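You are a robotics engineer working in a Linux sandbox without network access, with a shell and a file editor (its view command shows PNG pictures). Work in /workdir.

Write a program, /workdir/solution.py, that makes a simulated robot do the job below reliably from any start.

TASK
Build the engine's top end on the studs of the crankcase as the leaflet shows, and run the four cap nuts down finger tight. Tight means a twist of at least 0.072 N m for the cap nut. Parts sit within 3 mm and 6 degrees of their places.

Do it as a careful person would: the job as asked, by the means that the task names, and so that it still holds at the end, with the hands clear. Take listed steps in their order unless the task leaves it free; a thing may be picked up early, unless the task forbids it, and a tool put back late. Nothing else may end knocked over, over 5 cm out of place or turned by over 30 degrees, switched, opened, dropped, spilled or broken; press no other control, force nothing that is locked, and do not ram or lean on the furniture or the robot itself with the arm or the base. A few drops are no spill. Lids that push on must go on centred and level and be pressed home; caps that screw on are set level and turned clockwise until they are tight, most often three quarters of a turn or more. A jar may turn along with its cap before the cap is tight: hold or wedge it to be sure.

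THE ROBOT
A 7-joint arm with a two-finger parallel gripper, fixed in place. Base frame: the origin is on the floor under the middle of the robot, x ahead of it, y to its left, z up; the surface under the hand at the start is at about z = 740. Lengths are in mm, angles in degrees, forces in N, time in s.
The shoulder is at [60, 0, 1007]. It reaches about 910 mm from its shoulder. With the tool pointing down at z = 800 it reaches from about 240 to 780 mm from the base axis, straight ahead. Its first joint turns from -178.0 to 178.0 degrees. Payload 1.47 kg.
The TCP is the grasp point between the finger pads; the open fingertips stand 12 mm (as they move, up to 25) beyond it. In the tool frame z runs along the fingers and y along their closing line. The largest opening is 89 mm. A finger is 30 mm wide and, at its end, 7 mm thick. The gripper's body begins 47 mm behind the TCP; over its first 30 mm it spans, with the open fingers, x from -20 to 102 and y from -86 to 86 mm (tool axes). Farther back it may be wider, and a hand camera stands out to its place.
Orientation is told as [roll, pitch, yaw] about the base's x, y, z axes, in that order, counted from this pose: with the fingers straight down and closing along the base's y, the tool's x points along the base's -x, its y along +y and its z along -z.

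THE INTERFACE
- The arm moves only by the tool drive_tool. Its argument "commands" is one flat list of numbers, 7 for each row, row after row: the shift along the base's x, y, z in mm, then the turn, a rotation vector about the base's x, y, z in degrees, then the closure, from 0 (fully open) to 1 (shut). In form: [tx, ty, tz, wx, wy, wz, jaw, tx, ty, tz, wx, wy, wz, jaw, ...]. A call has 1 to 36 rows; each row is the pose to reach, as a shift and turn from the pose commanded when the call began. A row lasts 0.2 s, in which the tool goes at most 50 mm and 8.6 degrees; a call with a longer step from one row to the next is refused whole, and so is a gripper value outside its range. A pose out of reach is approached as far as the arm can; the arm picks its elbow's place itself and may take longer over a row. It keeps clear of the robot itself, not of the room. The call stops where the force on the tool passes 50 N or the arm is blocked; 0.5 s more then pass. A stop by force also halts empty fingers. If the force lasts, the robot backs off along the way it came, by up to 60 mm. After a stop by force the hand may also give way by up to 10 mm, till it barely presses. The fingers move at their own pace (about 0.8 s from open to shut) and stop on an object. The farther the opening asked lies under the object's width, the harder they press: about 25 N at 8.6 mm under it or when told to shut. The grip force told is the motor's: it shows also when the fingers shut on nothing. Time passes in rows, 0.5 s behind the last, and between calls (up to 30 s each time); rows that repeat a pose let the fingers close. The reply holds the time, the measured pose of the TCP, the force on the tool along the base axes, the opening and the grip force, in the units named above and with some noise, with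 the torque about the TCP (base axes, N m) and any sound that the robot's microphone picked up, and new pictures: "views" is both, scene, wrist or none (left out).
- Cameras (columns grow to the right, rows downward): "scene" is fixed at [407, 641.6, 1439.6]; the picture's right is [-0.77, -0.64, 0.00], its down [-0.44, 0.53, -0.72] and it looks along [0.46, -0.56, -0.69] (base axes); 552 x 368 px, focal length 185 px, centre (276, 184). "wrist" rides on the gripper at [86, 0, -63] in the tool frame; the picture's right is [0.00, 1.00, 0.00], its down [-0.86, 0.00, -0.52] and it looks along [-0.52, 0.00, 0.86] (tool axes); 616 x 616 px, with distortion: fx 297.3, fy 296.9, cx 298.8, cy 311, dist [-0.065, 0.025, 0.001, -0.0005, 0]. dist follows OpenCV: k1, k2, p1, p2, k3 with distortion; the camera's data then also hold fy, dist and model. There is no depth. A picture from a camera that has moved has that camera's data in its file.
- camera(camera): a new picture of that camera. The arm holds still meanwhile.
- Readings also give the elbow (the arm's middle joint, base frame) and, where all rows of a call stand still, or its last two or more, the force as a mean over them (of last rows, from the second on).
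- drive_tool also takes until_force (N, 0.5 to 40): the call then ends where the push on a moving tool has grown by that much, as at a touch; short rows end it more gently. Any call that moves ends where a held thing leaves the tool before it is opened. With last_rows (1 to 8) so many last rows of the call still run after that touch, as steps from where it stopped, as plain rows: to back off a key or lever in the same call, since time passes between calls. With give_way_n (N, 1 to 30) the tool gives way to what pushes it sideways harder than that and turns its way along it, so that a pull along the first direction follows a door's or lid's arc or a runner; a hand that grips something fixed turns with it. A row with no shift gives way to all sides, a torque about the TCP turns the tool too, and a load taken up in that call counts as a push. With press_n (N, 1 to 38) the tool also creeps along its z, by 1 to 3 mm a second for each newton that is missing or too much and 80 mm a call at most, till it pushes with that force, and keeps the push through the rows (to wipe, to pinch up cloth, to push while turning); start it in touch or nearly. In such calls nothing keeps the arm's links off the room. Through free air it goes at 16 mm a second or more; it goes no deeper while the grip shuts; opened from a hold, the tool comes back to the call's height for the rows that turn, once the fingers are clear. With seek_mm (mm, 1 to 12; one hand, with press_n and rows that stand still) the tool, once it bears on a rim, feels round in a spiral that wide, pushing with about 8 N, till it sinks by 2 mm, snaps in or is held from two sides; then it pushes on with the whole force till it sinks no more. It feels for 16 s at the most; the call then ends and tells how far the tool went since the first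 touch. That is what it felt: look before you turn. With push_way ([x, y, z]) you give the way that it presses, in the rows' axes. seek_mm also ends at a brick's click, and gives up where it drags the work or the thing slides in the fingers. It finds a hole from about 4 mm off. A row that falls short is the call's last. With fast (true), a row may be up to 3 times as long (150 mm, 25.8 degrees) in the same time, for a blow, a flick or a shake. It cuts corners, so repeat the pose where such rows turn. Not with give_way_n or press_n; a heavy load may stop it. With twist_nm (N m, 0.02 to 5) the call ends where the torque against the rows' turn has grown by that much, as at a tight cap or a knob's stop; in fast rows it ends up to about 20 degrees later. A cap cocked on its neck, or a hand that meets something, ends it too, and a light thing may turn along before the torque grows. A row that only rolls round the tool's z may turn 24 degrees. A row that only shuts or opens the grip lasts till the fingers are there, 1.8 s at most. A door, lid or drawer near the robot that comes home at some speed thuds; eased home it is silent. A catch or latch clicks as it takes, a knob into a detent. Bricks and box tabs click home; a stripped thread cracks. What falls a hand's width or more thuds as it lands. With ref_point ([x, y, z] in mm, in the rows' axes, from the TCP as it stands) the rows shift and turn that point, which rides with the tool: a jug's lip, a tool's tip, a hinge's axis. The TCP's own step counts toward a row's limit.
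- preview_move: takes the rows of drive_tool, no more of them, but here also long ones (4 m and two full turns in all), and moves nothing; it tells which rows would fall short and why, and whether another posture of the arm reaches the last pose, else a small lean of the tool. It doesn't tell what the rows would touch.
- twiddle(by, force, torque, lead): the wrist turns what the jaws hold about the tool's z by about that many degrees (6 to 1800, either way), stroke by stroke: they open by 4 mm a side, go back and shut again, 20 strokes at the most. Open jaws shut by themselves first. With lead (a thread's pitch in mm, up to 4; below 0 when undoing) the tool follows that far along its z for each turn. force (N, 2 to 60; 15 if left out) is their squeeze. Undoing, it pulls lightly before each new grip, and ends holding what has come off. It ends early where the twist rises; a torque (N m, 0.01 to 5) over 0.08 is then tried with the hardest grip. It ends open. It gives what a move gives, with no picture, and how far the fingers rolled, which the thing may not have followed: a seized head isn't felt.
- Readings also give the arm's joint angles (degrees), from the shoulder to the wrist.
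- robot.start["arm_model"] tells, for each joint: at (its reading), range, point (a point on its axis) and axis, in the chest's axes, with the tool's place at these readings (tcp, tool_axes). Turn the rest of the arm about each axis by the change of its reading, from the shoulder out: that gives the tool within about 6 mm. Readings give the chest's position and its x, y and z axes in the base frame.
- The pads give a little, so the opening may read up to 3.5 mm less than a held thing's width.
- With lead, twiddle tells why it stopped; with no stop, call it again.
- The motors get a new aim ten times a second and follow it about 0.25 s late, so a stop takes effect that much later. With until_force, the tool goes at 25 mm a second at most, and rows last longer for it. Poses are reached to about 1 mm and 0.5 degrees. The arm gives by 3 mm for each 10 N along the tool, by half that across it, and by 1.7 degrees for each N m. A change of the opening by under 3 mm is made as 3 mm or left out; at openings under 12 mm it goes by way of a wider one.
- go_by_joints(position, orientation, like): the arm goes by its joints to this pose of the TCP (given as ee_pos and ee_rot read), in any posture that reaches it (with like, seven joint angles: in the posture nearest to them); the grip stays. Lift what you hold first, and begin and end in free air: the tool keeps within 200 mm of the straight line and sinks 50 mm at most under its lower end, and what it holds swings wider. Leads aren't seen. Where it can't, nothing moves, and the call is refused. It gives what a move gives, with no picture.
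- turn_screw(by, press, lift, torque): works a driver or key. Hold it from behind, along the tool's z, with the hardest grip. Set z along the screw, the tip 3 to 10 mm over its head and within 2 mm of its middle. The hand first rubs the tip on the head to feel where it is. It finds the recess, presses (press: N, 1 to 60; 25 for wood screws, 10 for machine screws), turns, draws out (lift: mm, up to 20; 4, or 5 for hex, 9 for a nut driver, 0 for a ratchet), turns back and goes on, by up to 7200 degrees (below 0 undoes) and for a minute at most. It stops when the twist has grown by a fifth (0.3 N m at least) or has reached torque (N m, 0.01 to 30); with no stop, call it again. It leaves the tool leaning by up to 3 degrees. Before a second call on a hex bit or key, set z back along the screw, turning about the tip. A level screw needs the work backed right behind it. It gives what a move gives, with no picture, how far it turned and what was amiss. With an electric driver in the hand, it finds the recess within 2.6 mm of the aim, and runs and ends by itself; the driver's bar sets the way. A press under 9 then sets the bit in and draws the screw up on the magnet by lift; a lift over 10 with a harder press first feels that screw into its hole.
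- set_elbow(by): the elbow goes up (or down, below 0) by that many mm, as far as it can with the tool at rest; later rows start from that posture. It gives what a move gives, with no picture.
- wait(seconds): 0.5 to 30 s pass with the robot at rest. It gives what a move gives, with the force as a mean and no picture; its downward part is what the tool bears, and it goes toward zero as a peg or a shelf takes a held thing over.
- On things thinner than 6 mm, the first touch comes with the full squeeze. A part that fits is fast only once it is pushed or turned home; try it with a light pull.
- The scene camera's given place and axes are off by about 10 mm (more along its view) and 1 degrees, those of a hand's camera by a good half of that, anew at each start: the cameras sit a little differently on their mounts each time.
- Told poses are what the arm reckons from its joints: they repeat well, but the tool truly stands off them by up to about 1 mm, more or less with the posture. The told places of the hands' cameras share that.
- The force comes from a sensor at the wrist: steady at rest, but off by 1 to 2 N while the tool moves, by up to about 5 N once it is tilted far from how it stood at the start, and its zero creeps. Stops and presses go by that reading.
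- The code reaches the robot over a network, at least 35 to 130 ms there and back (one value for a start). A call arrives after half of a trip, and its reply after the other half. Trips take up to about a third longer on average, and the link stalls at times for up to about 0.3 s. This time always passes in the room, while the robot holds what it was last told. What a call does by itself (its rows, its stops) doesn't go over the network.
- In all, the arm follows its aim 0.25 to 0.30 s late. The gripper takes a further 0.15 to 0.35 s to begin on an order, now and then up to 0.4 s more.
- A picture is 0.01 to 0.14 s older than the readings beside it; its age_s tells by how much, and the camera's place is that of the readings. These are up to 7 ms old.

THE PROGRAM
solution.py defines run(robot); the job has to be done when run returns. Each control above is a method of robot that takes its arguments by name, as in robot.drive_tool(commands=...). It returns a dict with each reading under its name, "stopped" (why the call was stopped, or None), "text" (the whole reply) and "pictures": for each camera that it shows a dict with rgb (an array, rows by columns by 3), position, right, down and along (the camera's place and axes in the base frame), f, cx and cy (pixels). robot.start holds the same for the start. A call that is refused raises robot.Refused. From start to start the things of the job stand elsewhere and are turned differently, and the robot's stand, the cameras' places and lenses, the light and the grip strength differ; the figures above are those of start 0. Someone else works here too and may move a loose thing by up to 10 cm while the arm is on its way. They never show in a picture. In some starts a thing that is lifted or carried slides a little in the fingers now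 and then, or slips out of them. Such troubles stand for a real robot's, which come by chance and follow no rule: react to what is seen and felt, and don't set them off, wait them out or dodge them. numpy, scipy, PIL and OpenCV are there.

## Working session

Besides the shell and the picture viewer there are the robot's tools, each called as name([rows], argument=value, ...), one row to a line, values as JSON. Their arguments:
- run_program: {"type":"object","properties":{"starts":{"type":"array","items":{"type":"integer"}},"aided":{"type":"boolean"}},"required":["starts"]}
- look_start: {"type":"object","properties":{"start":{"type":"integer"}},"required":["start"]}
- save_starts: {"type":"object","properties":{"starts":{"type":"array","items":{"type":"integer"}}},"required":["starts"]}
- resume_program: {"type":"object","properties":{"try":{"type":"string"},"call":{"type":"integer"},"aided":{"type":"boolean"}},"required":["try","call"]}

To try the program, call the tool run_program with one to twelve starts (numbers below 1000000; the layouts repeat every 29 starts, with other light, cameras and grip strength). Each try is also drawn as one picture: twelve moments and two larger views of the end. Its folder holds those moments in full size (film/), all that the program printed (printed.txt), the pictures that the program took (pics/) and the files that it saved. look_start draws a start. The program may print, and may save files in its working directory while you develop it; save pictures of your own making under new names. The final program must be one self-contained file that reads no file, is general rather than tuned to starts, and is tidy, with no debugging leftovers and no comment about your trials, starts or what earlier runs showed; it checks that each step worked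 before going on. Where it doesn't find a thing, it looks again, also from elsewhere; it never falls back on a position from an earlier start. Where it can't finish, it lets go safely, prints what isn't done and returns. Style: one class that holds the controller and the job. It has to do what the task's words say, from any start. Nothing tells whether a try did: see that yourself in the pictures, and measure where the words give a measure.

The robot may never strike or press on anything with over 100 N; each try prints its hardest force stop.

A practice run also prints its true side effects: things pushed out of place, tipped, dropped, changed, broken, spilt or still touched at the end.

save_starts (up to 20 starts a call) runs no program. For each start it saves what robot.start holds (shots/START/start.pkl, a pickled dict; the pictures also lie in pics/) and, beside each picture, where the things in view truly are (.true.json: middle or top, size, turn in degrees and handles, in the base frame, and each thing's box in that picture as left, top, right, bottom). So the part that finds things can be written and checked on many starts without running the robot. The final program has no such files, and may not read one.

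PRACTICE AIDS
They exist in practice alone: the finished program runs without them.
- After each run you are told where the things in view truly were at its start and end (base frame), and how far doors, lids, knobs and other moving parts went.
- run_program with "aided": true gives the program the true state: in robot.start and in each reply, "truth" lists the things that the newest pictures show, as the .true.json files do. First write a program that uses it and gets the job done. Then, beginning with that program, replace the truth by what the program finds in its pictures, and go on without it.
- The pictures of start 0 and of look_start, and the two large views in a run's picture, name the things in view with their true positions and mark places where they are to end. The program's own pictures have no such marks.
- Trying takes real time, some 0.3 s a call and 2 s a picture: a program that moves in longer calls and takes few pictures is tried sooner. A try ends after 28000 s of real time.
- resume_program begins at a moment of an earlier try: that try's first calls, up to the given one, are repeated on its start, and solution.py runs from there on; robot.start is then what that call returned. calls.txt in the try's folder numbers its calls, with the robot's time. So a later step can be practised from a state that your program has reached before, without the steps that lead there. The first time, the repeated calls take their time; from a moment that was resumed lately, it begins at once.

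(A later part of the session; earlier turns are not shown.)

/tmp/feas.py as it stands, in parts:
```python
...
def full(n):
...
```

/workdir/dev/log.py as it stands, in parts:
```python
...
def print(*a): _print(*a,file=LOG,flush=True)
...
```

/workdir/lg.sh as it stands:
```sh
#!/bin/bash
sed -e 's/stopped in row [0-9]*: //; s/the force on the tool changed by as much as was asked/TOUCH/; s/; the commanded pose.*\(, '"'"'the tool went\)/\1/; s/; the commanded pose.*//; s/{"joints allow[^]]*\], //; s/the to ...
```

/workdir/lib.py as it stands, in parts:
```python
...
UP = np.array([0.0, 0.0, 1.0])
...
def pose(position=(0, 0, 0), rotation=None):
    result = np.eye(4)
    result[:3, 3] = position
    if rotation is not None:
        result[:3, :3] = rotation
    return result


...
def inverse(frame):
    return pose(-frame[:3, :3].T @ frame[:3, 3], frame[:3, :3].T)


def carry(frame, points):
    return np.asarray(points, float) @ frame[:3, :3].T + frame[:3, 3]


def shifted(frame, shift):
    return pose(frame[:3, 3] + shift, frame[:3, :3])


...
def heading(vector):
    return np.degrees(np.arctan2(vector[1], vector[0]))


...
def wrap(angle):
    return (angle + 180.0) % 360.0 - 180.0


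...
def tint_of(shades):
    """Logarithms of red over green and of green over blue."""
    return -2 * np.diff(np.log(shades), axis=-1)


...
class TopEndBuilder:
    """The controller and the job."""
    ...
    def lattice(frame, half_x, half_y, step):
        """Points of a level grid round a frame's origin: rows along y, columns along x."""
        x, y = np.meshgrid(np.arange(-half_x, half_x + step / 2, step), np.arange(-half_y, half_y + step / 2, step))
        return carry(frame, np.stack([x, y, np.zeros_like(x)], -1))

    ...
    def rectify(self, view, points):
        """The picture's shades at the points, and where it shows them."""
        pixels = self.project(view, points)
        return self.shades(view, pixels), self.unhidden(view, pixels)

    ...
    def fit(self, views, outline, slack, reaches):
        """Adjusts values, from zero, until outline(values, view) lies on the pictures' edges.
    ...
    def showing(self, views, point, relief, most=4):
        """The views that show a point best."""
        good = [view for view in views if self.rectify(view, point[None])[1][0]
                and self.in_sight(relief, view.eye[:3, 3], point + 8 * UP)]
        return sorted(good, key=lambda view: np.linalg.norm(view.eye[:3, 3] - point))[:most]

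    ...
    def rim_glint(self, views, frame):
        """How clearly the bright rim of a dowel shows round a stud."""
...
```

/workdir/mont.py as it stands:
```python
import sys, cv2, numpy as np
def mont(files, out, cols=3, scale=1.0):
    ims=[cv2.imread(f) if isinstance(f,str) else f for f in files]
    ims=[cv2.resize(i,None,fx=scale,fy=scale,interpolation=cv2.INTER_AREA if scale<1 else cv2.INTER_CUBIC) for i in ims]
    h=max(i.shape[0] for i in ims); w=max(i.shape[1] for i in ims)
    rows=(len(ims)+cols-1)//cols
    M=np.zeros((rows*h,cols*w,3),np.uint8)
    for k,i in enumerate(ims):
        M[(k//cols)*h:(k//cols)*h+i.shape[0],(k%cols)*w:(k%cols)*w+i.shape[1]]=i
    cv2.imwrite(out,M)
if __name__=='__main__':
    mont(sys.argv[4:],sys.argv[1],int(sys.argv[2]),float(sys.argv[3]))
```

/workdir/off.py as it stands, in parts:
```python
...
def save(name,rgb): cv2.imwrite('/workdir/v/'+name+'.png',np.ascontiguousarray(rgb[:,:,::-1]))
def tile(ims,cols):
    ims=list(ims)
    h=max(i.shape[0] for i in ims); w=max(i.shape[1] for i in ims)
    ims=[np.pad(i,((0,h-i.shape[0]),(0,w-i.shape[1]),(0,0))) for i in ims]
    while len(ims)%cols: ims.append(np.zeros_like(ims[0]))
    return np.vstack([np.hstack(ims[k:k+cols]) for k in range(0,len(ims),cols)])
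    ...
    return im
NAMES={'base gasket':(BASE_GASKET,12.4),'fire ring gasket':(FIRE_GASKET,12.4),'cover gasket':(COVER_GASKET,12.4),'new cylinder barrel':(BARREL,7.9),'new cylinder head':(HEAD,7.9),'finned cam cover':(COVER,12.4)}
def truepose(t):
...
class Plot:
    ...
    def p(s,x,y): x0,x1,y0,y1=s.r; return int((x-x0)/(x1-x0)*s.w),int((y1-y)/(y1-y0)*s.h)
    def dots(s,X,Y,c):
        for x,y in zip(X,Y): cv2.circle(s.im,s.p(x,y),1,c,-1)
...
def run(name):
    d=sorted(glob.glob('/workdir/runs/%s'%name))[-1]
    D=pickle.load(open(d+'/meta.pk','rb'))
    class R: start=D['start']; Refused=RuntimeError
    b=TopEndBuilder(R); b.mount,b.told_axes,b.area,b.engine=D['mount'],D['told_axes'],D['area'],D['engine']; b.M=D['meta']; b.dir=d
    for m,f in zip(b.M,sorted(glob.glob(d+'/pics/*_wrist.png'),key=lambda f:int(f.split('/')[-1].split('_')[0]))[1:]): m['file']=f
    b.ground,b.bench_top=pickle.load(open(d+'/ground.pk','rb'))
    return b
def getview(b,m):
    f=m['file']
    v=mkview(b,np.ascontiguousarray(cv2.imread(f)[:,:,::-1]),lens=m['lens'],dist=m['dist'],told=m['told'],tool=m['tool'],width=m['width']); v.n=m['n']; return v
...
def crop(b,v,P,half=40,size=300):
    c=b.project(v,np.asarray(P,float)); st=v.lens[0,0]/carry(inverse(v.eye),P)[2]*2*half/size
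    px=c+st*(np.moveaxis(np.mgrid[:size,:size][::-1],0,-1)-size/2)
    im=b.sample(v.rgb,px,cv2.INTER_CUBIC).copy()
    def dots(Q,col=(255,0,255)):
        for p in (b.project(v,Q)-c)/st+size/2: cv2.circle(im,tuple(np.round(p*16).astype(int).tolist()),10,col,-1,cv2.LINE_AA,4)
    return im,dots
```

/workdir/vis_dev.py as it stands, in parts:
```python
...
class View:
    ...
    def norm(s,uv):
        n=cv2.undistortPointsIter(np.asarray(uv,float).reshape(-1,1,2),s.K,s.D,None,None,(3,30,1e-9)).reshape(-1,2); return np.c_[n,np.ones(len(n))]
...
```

View /workdir/v/a.png

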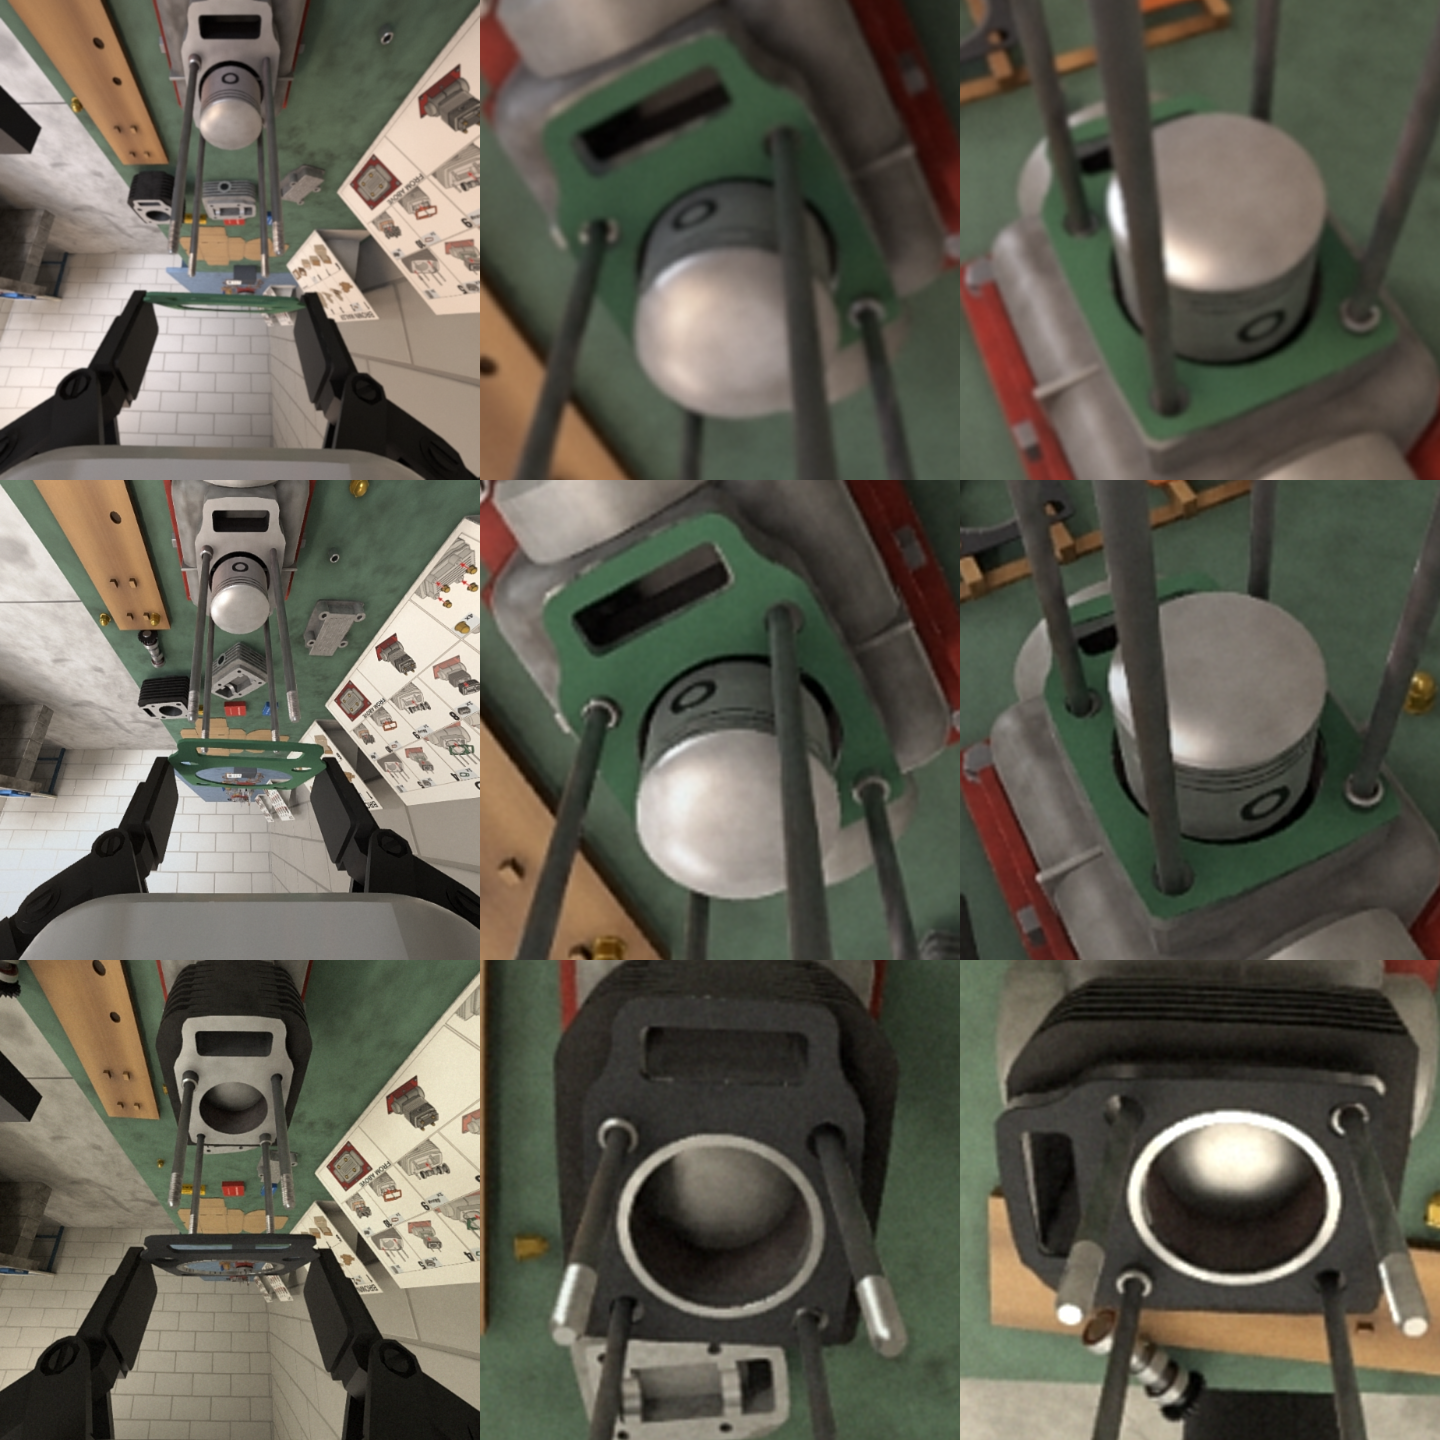

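```bash
cd /workdir; cat > /tmp/a.py <<'E'
from off import *
ims=[]
b=run('033_start18')
print(b.area,b.engine)
for m in b.M:
    if m['tag'] in('locate',) and m['info'][0]=='dowel' and m['n']<130:
        v=getview(b,m); P=m['info'][1][:3,3]
        if m['n']<60 or m['n']>103: ims.append(crop(b,v,P,70,400)[0])
        print(m['n'],P,[(q['centre'],q.get('tilt')) for q in m['truth'] if 'dowel' in q['name'] and 'hollow' in q['name']])
save('a',tile(ims[:6],3))
E
python3 /tmp/a.py;  ./lg.sh runs/033_start1/log.txt | cut -c1-125 | grep -v "stock\|confirm 0.[5-9]\|held w10\|inspect .0. 0. 0.. .0. 0. 0.. e .*/0$" | awk '!/trying again/ || !s[$0]++' > /tmp/l1; head -8 /tmp/l1; tail -42 /tmp/l1
```

```text
[[  0.74   0.67   0.   659.82]
 [ -0.67   0.74   0.    88.75]
 [  0.     0.     1.   740.  ]
 [  0.     0.     0.     1.  ]] [[  0.71   0.71   0.   657.65]
 [ -0.71   0.71   0.    91.88]
 [  0.     0.     1.   840.  ]
 [  0.     0.     0.     1.  ]]
46 [638.49 177.16 748.39] [([555.0, -103.0, 748.0], 0), ([506.0, -43.0, 748.0], 0), ([639.0, 177.0, 756.0], 0)]
50 [638.49 177.16 748.39] [([506.0, -43.0, 748.0], 0), ([639.0, 177.0, 756.0], 0)]
65 [ 720.86 -172.57  739.83] [([555.0, -103.0, 748.0], 0), ([720.0, -172.0, 748.0], 0)]
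67 [ 720.86 -172.57  739.83] [([555.0, -103.0, 748.0], 0), ([506.0, -43.0, 748.0], 0), ([720.0, -172.0, 748.0], 0)]
108 [612.8  206.66 747.86] [([630.0, 184.0, 753.0], 90)]
114 [612.8  206.66 747.86] [([555.0, -103.0, 748.0], 0), ([506.0, -43.0, 748.0], 0), ([630.0, 184.0, 753.0], 90)]
116 [612.8  206.66 747.86] [([630.0, 184.0, 753.0], 90), ([697.0, 91.0, 840.0], 4)]
  89 cal 2917
  89 engine [ 529.9 -149.7  840. ] -89.95
  89 shut in cap nut [60, -49, 8] r470
 137   locate cap nut [60, -49, 8] r470 moved 0.2 e [ 0.5 -0.  -0.8] tilt 0/0
 137   DRAG cap nut [60, -49, 8] r470 [-38.4   6.8   0. ] [-0.2  0. ]
      #56 drive z786.6 F[0.0, 0.6, 0.7] w0.0 TOUCH
 161 shut in dowel [-49, -78, 0] r404
 186   locate dowel [-48, -78, 0] r404 moved 0.7 e [-0.4  1.2  0. ] tilt 0/1
1763   locate cap nut [-345, -138, 17] r382 moved 17.5 e [-1.2  0.5 -1. ] tilt 180/180
1763   take cap nut lean -0 roll 0 open 28 cost 16.2 PARK
1784   held w15.2
1811   parked cap nut [192, -129, 11] r484
1827   locate cap nut [188, -126, 8] r483 moved 5.9 e [-0.3 -0.2 -0.8] tilt 100/98
1827   take cap nut lean 15 roll 0 open 27 cost 17.6 PARK
      #814 drive z793.6 F[-0.2, 1.2, -1.1] w0.0 the held thing left the tool
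1931   locate cap nut [181, -107, 8] r492 moved 0.8 e [-0.  -0.2 -0.5] tilt 100/98
1931   take cap nut lean 15 roll 0 open 27 cost 10.7 PARK
1956   held w15.2
1983   parked cap nut [194, -110, 3] r499
1994   locate cap nut [196, -111, 0] r499 moved 3.8 e [-0.2  0.5 -0.2] tilt 0/0
1994   take cap nut lean -0 roll 0 open 26 cost 0.0 seat
2013   held w13.7
      #908 drive z1018.4 F[-0.6, 0.1, -0.3] w13.7 TOUCH
      #917 twidd z1011.0 F[-0.6, 0.5, -0.7] w19.2 the twist at the wrist rose to the torque asked for {'fingers rolled': 701.
2195   fitted 0.83 [-0.  -0.2  0. ] tilt 0.0
2195   sits True e [0.2 0.1 0.2] tilt 0/0
2195 == cap nut #926 real 2487
2208   locate cap nut [58, -56, 16] r463 moved 0.9 e [ 0.8  0.5 -1.2] tilt 100/98
2208   DRAG cap nut [58, -56, 16] r463 [-33.8 -19.5   0. ] [-0.2  0. ]
the fingertips do not find the top of the cap nut; trying again
2303   locate cap nut [57, -55, 16] r463 moved 14.1 e [ 0.   0.  -1.2] tilt 100/98
2303   DRAG cap nut [57, -55, 16] r463 [-33.8 -19.5   0. ] [-0.2  0. ]
the cap nut is not where it was seen; trying again
2477   locate cap nut [58, -55, 16] r464 moved 0.3 e [ 0.5 -0.3 -1. ] tilt 100/98
2477   DRAG cap nut [58, -55, 16] r464 [-36.6 -13.3   0. ] [-0.2  0. ]
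2577   locate cap nut [58, -57, 20] r462 moved 4.2 e [-1.   1.3 -5. ] tilt 100/98
2577   DRAG cap nut [58, -57, 20] r462 [-12.3 -33.8   0. ] [-0.2  0. ]
no cap nut is in sight; trying again
2735   locate cap nut [57, -55, 16] r463 moved 1.1 e [-0.3 -0.2 -1.2] tilt 100/98
2735   DRAG cap nut [57, -55, 16] r463 [-33.8 -19.5   0. ] [-0.2  0. ]
2907   locate cap nut [58, -55, 16] r463 moved 13.7 e [ 0.8  0.2 -1. ] tilt 100/98
2907   DRAG cap nut [58, -55, 16] r463 [-33.8 -19.5   0. ] [-0.2  0. ]
3125   locate cap nut [57, -55, 16] r463 moved 14.3 e [ 0.2 -0.3 -1. ] tilt 100/98
3125   DRAG cap nut [57, -55, 16] r463 [-33.8 -19.5   0. ] [-0.2  0. ]
3226   locate cap nut [57, -55, 16] r463 moved 4.0 e [ 0.   0.  -1.2] tilt 100/98
3226   DRAG cap nut [57, -55, 16] r463 [-33.8 -19.5   0. ] [-0.2  0. ]
3320   locate cap nut [57, -55, 16] r463 moved 1.0 e [ 0.2 -0.  -1.2] tilt 100/98
3320   DRAG cap nut [57, -55, 16] r463 [-33.8 -19.5   0. ] [-0.2  0. ]
Stopped: the fingertips do not find the top of the cap nut. Not fitted: cap nut.
real 3759 cpu 323 MB 349
```

View /workdir/v/a.png

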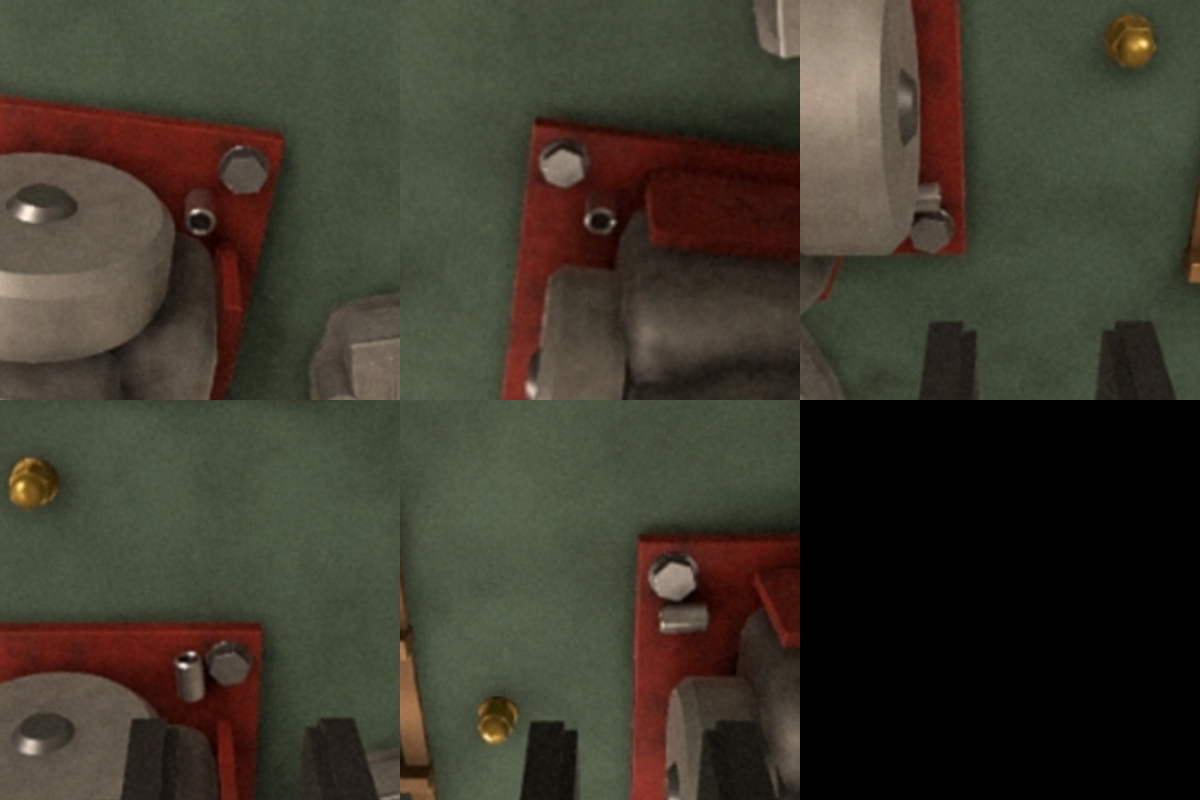

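```bash
cd /workdir; cat > /tmp/a.py <<'E'
from off import *
C=[]
for n in (1,2,10,8,18):
    b=run('033_start%d'%n)
    for m in b.M:
        if any(x and k!='crankcase' and k!='dowel' and 'gasket' not in k for k,p,x in m['things']): break
        eye=(m['told']@b.mount); P=carry(b.engine,(0,0,-55)); d=carry(inverse(b.engine),eye[:3,3])+(0,0,55); loc=carry(inverse(eye),P)
        if loc[2]>0 and np.hypot(*loc[:2])<0.85*loc[2]:
            C.append((np.degrees(np.arcsin(d[2]/np.linalg.norm(d))),np.linalg.norm(d),heading(d),n,m,b))
C.sort(key=lambda c:c[0]+c[1]/15)
ims=[];hs=[]
for el,dist,h,n,m,b in C:
    if any(abs(wrap(h-q))<35 for q in hs): continue
    v=getview(b,m)
    if not b.rectify(v,carry(b.engine,[(0,0,-55),(70,50,-80),(-70,-50,-80),(-70,50,-80),(70,-50,-80)]))[1].all(): continue
    hs.append(h); print(n,m['n'],round(el),round(dist),round(h))
    ims.append(crop(b,v,carry(b.engine,(0,0,-60)),125,520)[0])
    if len(ims)==6: break
save('a',tile(ims,3))
E
python3 /tmp/a.py
```

```text
10 47 22 418 140
10 85 45 286 33
1 49 45 288 -17
1 64 51 253 -65
18 180 60 289 -146
10 66 62 309 81
```

View /workdir/v/a.png

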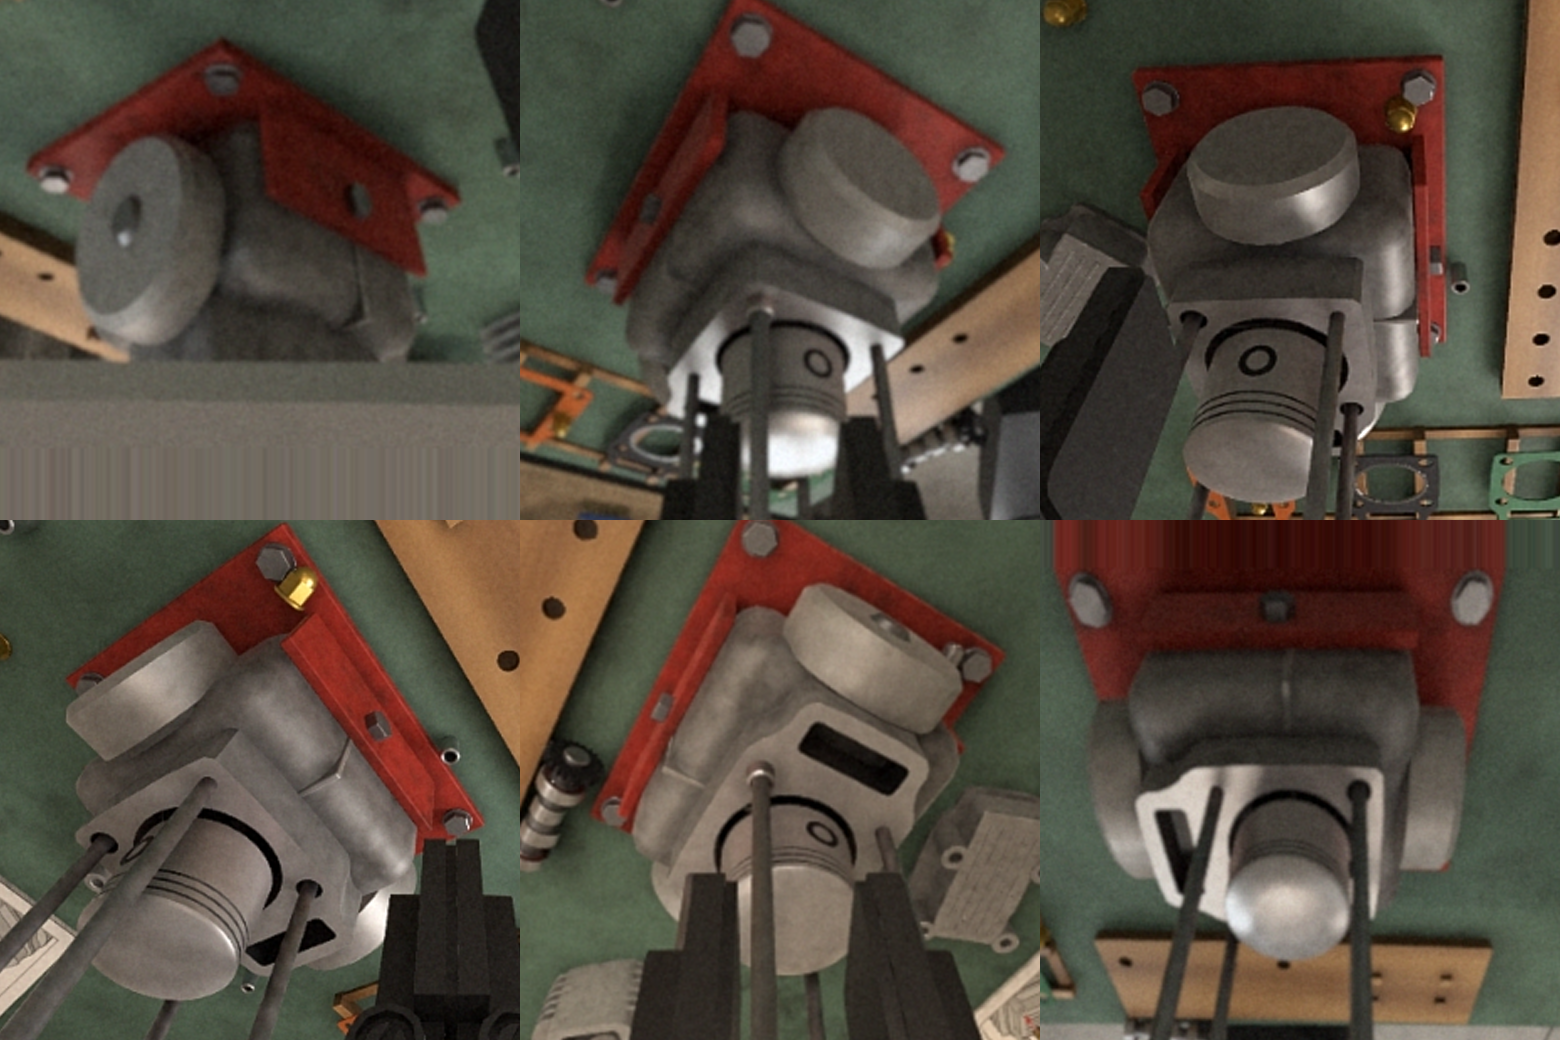

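```bash
cd /workdir; cat > /tmp/a.py <<'E'
from off import *
def views(n,cond):
    b=run('033_start%d'%n); out=[]
    for m in b.M:
        if any(x and k!='crankcase' and k!='dowel' and 'gasket' not in k for k,p,x in m['things']): break
        eye=(m['told']@b.mount); P=carry(b.engine,(0,0,-55)); d=carry(inverse(b.engine),eye[:3,3])+(0,0,55); loc=carry(inverse(eye),P)
        if loc[2]>0 and np.hypot(*loc[:2])<0.9*loc[2] and cond(d): out.append(getview(b,m))
    return b,out
def circ(x,zc,r,a0=-60,a1=240):
    a=np.radians(np.linspace(a0,a1,60)); return np.c_[np.full(60,x),r*np.cos(a),zc-100+r*np.sin(a)],np.c_[0*a,-np.sin(a),np.cos(a)]
ims=[]
for sgn,x0,r0 in ((1,72,30),(-1,-92,34)):
  for n in (1,10,2):
    b,V=views(n,lambda d:sgn*d[0]>130 and np.linalg.norm(d)<450)
    best=None
    for dx in(-4,0,4):
      for dr in (-3,0,3):
        def outline(val,v):
            P,T=circ(x0+dx+val[0],47+val[1],r0+dr+val[2]); return carry(b.engine,P),T@b.engine[:3,:3].T
        val,sh=b.fit(V,outline,(3,3,3),(5,3,2,2))
        if not best or sh>best[0]: best=(sh,x0+dx+val[0],47+val[1],r0+dr+val[2])
    print(sgn,n,len(V),np.round(best,2))
    v=V[-1]; im,dots=crop(b,v,carry(b.engine,(x0-10*sgn,0,-65)),80,500); dots(carry(b.engine,circ(*best[1:])[0])); 
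    for z in (8,):
        dots(carry(b.engine,[(x,y,z-100) for x in range(40,90,5) for y in range(-70,71,10)])if sgn>0 else carry(b.engine,[(x,y,z-100) for x in range(-100,-50,5) for y in range(-70,71,10)]),(0,255,255))
    ims.append(im)
save('a',tile(ims,3))
E
python3 /tmp/a.py
```

```text
1 1 5 [ 0.88 74.   50.7  30.1 ]
1 10 4 [ 0.89 73.86 49.15 30.19]
1 2 2 [ 0.92 74.02 50.52 30.01]
-1 1 6 [  0.91 -87.87  50.35  34.13]
-1 10 10 [  0.8  -88.17  49.97  34.44]
-1 2 4 [  0.92 -88.05  50.34  33.95]
```

View /workdir/v/a.png

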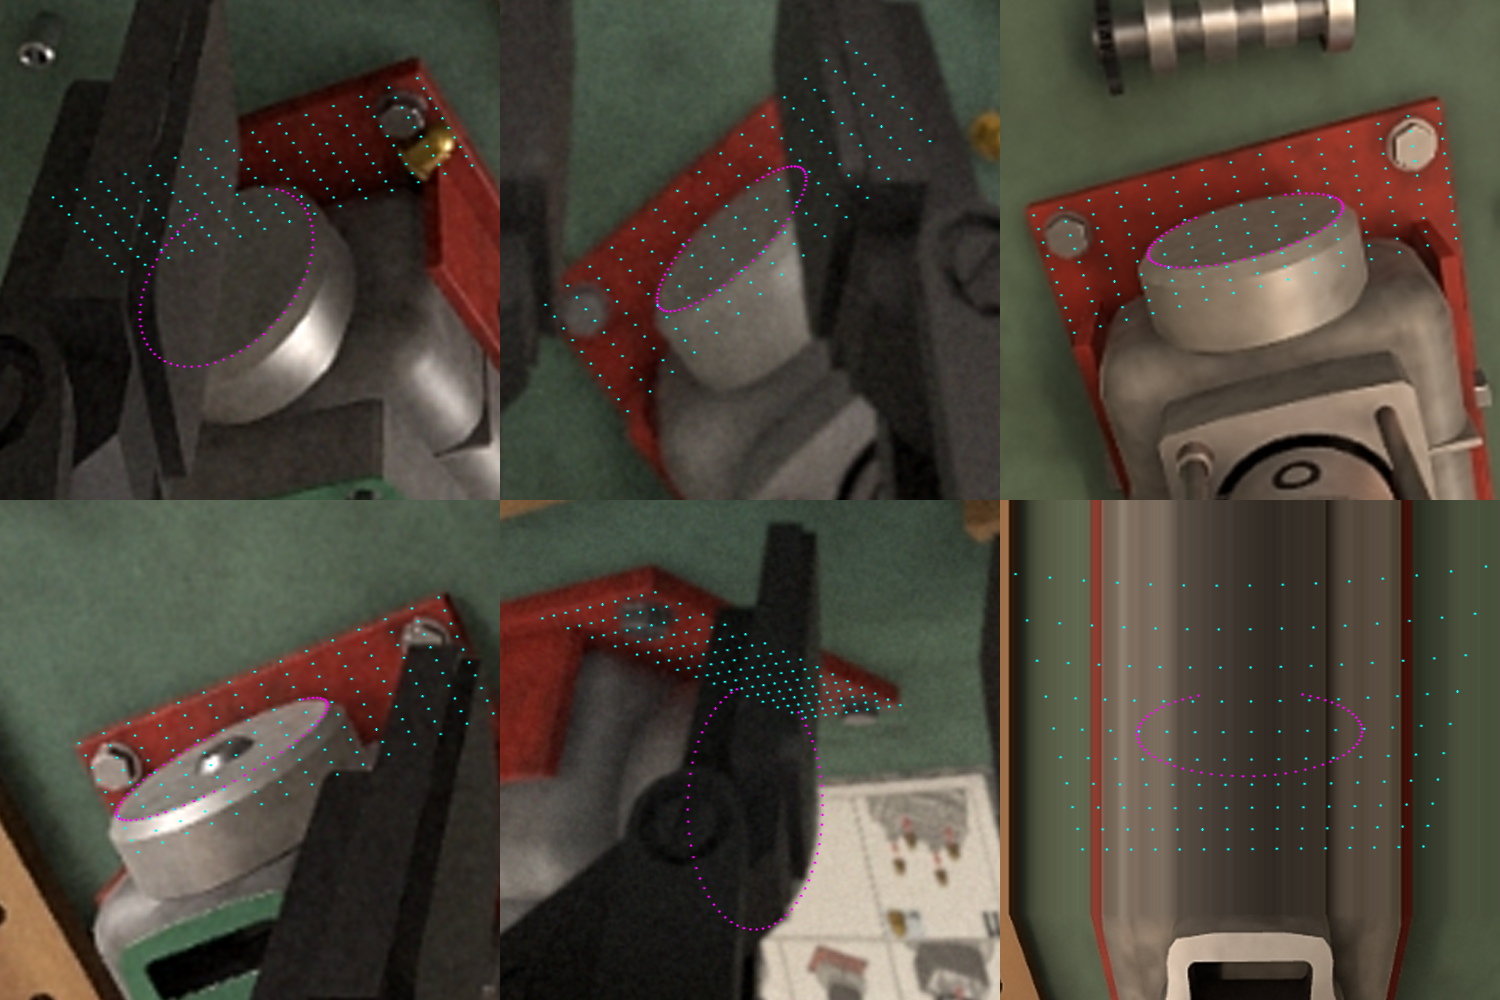

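```bash
cd /workdir; cat > /tmp/a.py <<'E'
from off import *
Z=[12,20,30,40,50,60,70,80,88]
G=np.stack([TopEndBuilder.lattice(pose((0,0,z-100)),105,80,1) for z in Z])
cnt=np.zeros(G.shape[:3])
for n in (1,2,10,8,18,4,12,5):
    b=run('033_start%d'%n); k=0
    P=carry(b.engine,G)
    for m in b.M:
        if any(x and kk!='crankcase' and kk!='dowel' and 'gasket' not in kk for kk,p,x in m['things']) or k>45: break
        eye=(m['told']@b.mount); loc=carry(inverse(eye),carry(b.engine,(0,0,-55)))
        if loc[2]>0 and np.hypot(*loc[:2])<1.0*loc[2] and np.linalg.norm(loc)<450 and m['held'] is None and not any(kk=='base gasket' and p[2,3]>800 for kk,p,x in m['things']):
            v=getview(b,m); k+=1
            sh,seen=b.rectify(v,P); t=tint_of(sh)
            cnt+=seen&((t[...,0]>0.9)&(t[...,1]<0.4)|(t[...,0]<0.5*t[...,1]-0.25))
ims=[]
for z,c in zip(Z,cnt):
    im=cv2.resize(np.uint8(255-np.clip(c,0,8)*30),None,fx=2.5,fy=2.5,interpolation=cv2.INTER_NEAREST)[::-1]; im=np.dstack([im]*3).copy()
    for x in range(-100,101,10):
        for y in range(-80,81,10): cv2.circle(im,(int((x+105.5)*2.5),int((80.5-y)*2.5)),2 if x%50 or y%50 else 3,(255,0,0),-1)
    cv2.putText(im,str(z),(5,20),0,.7,(255,255,0),2); ims.append(im)
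    o=c<2.5
    f=lambda a,off:(np.nonzero(a)[0][[0,-1]]-off).tolist() if a.any() else None
    print(z,'x at y=45',f(o[125],105),f(o[35],105),'y at x=62',f(o[:,167],80),'x=-75',f(o[:,30],80),'x=20',f(o[:,125],80))
save('a',tile(ims,3))
E
python3 /tmp/a.py
```

```text
12 x at y=45 None None y at x=62 None x=-75 [-16, -12] x=20 [-2, 10]
20 x at y=45 None None y at x=62 [-18, -16] x=-75 [-25, 26] x=20 [-13, 20]
30 x at y=45 None [-66, -46] y at x=62 [-18, 29] x=-75 [-34, 33] x=20 [-6, 40]
40 x at y=45 [-66, 51] [-66, -20] y at x=62 [-23, 33] x=-75 [-37, 37] x=20 [-27, 46]
50 x at y=45 [-66, 52] [-67, 52] y at x=62 [-35, 35] x=-75 [-39, 39] x=20 [-56, 56]
60 x at y=45 [-66, 52] [-66, 52] y at x=62 [-35, 34] x=-75 [-39, 38] x=20 [-56, 57]
70 x at y=45 [-65, 51] [-65, 51] y at x=62 [-34, 29] x=-75 [-37, 34] x=20 [-56, 55]
80 x at y=45 [-59, 42] [-57, 43] y at x=62 [-27, 23] x=-75 [-31, 27] x=20 [-55, 49]
88 x at y=45 [-41, 34] [-50, 36] y at x=62 [-21, 17] x=-75 [-23, 20] x=20 [-51, 45]
```

View /workdir/v/a.png

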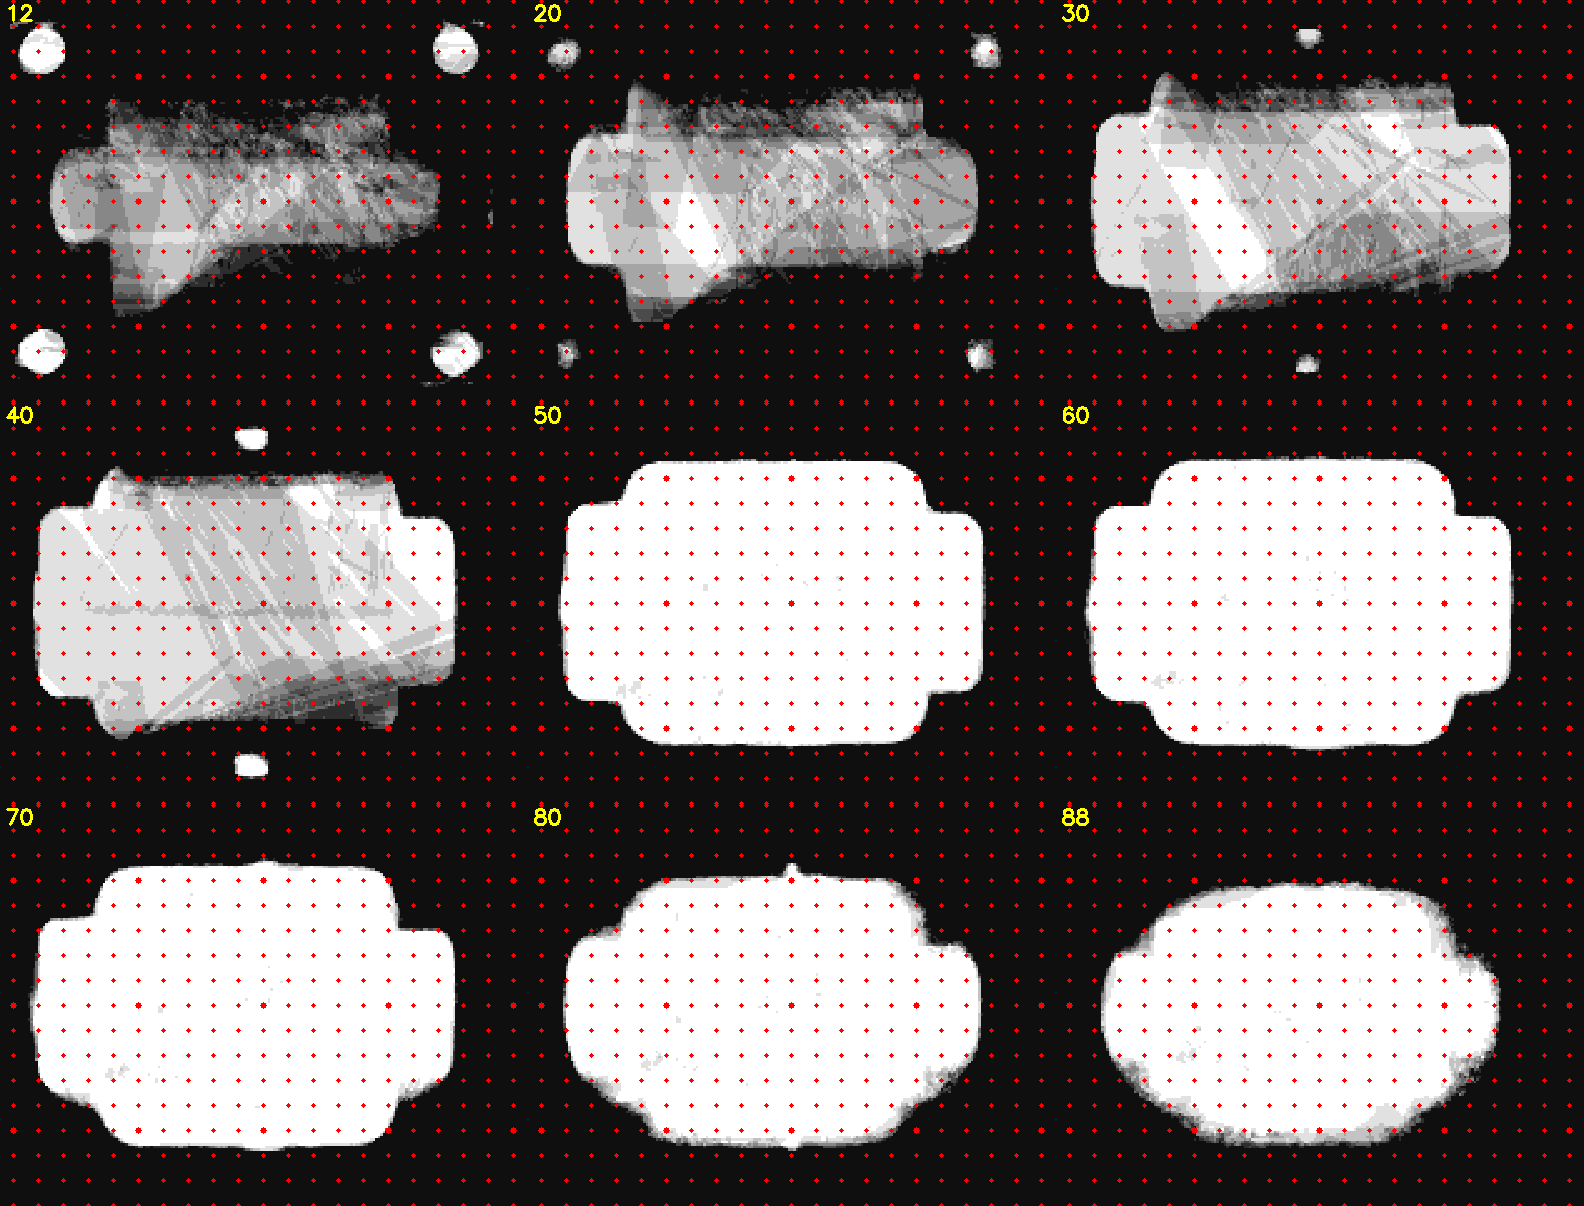

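```bash
cd /workdir; cat > /tmp/a.py <<'E'
from off import *
for n in (1,2,4,5,8,10,12,14,17,18):
    b=run('033_start%d'%n)
    L=[m for m in b.M if m['tag']=='sits' and m['info'][0]=='dowel']
    for a,c in zip(L,L[1:]):
        if np.allclose(a['info'][1],c['info'][1]) and c['n']-a['n']<14:
            V=[getview(b,a),getview(b,c)]; seat=a['info'][1]
            p=np.array([b.rim_glint(V,shifted(seat,l*UP)) for l in range(-2,12)])
            other=seat.copy(); loc=carry(inverse(b.engine),seat[:3,3])*(1,-1,1); other[:3,3]=carry(b.engine,loc)
            q=np.array([b.rim_glint(V,shifted(other,l*UP)) for l in range(-2,12)])
            print(n,a['n'],'home %.2f high %.2f | bare stud %.2f %.2f'%(p[:5].max(),p[7:].max(),q[:5].max(),q[7:].max()))
E
python3 /tmp/a.py | column -c 200
```

```text
bash: column: command not found
Exception ignored on flushing sys.stdout:
BrokenPipeError: [Errno 32] Broken pipe
```

```bash
cd /workdir; python3 /tmp/a.py | paste - - 
```

```text
1 138 home 0.57 high 0.06 | bare stud -0.12 -0.13	1 181 home 0.56 high 0.01 | bare stud -0.21 -0.18
1 347 home 0.96 high -0.04 | bare stud -0.27 -0.19	1 388 home 0.87 high -0.16 | bare stud -0.26 -0.18
2 77 home 0.81 high -0.05 | bare stud -0.35 -0.22	2 112 home 0.51 high 0.24 | bare stud -0.22 -0.21
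2 226 home 0.82 high 0.06 | bare stud -0.22 -0.01	2 269 home 0.93 high 0.03 | bare stud -0.15 -0.14
4 84 home 0.38 high -0.06 | bare stud -0.26 -0.31	4 167 home 0.47 high -0.10 | bare stud -0.35 -0.26
5 74 home 0.93 high 0.01 | bare stud -0.13 -0.12	5 111 home 0.52 high -0.11 | bare stud -0.24 -0.22
8 75 home 0.50 high -0.02 | bare stud -0.27 -0.21	8 116 home 0.63 high 0.03 | bare stud -0.36 -0.26
8 239 home 0.65 high 0.11 | bare stud -0.13 -0.21	8 274 home 0.83 high -0.09 | bare stud -0.29 -0.03
10 77 home 0.30 high -0.03 | bare stud -0.32 -0.19	10 81 home 0.80 high -0.25 | bare stud -0.31 -0.19
10 123 home 0.50 high -0.15 | bare stud -0.25 -0.12	10 338 home 0.50 high -0.12 | bare stud -0.22 -0.16
10 378 home 0.67 high -0.12 | bare stud -0.25 -0.21	12 105 home 0.86 high -0.20 | bare stud -0.18 -0.14
12 146 home 0.46 high 0.12 | bare stud -0.26 -0.15	14 78 home 0.43 high -0.03 | bare stud -0.35 -0.34
17 73 home 0.17 high -0.09 | bare stud -0.35 -0.28	17 75 home 0.34 high -0.11 | bare stud -0.27 -0.21
17 79 home 0.15 high -0.19 | bare stud -0.27 -0.22	17 83 home -0.06 high -0.11 | bare stud -0.17 -0.05
17 148 home -0.01 high -0.19 | bare stud -0.36 -0.28	18 99 home 0.84 high -0.13 | bare stud -0.33 -0.24
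18 175 home 0.95 high -0.01 | bare stud -0.26 -0.20	18 328 home 1.01 high -0.15 | bare stud -0.25 -0.16
```

```bash
cd /workdir; cat dev/restore.py; cat /tmp/feas.py; cp -r src /tmp/src_ctx7
```

```text
def restore(b,name,k):
    D=pickle.load(open('/workdir/runs/%s/meta.pk'%name,'rb')); b.mount,b.told_axes,b.area,b.engine=D['mount'],D['told_axes'],D['area'],D['engine']
    b.ground,b.bench_top=pickle.load(open('/workdir/runs/%s/ground.pk'%name,'rb')); BY={p.name:p for p in list(TRUE)+[CRANKCASE]}
    m=D['meta'][k]; b.things=[Record(part=BY[k],pose=p,relaid=0) for k,p,_ in m['things']]; b.built=[t for t,(_,_,x) in zip(b.things,m['things']) if x]
import sys; sys.path.insert(0,'/workdir'); sys.path.insert(0,'/tmp')
from off import *
np.set_printoptions(precision=1,suppress=True,linewidth=200)
P={p.name:p for p in list(PARTS.values())+[CRANKCASE]}
def full(n):
    b=load(n); b.area=b.E
    T,b.ground,b.bench_top=pickle.load(open('/tmp/full%d.pk'%n,'rb'))
    b.things=[Record(part=P[k],pose=p,relaid=0) for k,p in T]; b.engine=b.things[0].pose; b.built=b.things[:1]
    for t in b.things:
        if t.part is CAMSHAFT: t.pose[2,3]+=1.5
        if t.part is NUT:
            d,q=compare(b,t,b.TR)
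            if q['tilt']<20: t.pose=pose(np.r_[q['centre'][:2],q['foot_top_z'][0]])
    return b
class Sim(TopEndBuilder):
    def locate(s,t): pass
    def recover(s): pass
    def survey(s): return True
    def free_hand(s): pass
    def take(s,t,g):
        lean,roll=np.degrees(np.arcsin(g.tool[2,:2])); s.g=g; s.t=t
        s.out+=' %s%.0f%s/%.1f'%(t.part.name[0]+t.part.name[-1],-lean+0,'r%.0f'%roll if abs(roll)>4 else '',g.cost)
    def put_on(s,seat): s.t.pose=seat; return True
    def sits(s,t,seat): return True
    def install(s,p,seat):
        if len(s.built)==1: s.out+=' ||'
        super().install(p,seat)
    def put_down(b):
        t,g=b.t,b.g
        pl=b.parking(b.chart([t]),t.part,b.sites(t),g.grip,g.widths); t.relaid+=1; F=pl.rest
        if t.part in(NUT,DOWEL):
            tl=angle_between(F[:3,2],UP); b.out+='P%.0f'%tl; z=carry(F,bulk(t.part))[:,2].min()
            F=pose(np.r_[F[:2,3],z]) if tl<40 else pose(np.r_[F[:2,3],z+7.6],spin(UP*heading(F[:3,2]))@spin((0,98,0)))
        else: b.out+='P'
        t.pose=F
    def drag(s,t):
        t0=time.time(); tool,shift=s.dragging(t); lean,roll=np.degrees(np.arcsin(tool[2,:2]))
        s.out+=' [DRAG %s %s by %s lean %.0f roll %.0f %.0fs]'%(t.part.name,carry(inverse(s.area),t.pose[:3,3]),s.area[:3,:3].T@shift,-lean,roll,time.time()-t0); t.pose=shifted(t.pose,shift)
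        t.pose[2,3]+=s.lookup(s.relief([t]),t.pose[:3,3])-carry(t.pose,bulk(t.part))[:,2].min()
if __name__=='__main__':
  for n in map(int,sys.argv[1:]):
    b=full(n); b.__class__=Sim; b.out='%2d r%3.0f|'%(n,np.linalg.norm((b.engine[:3,3]-b.shoulder)[:2])); t0=time.time()
    import io
    with contextlib.redirect_stdout(io.StringIO()) as o: b.work()
    print(b.out,'%.0fs'%(time.time()-t0),o.getvalue().replace('The top end is built and its four cap nuts are tight.','').strip()[:300],flush=True)
```

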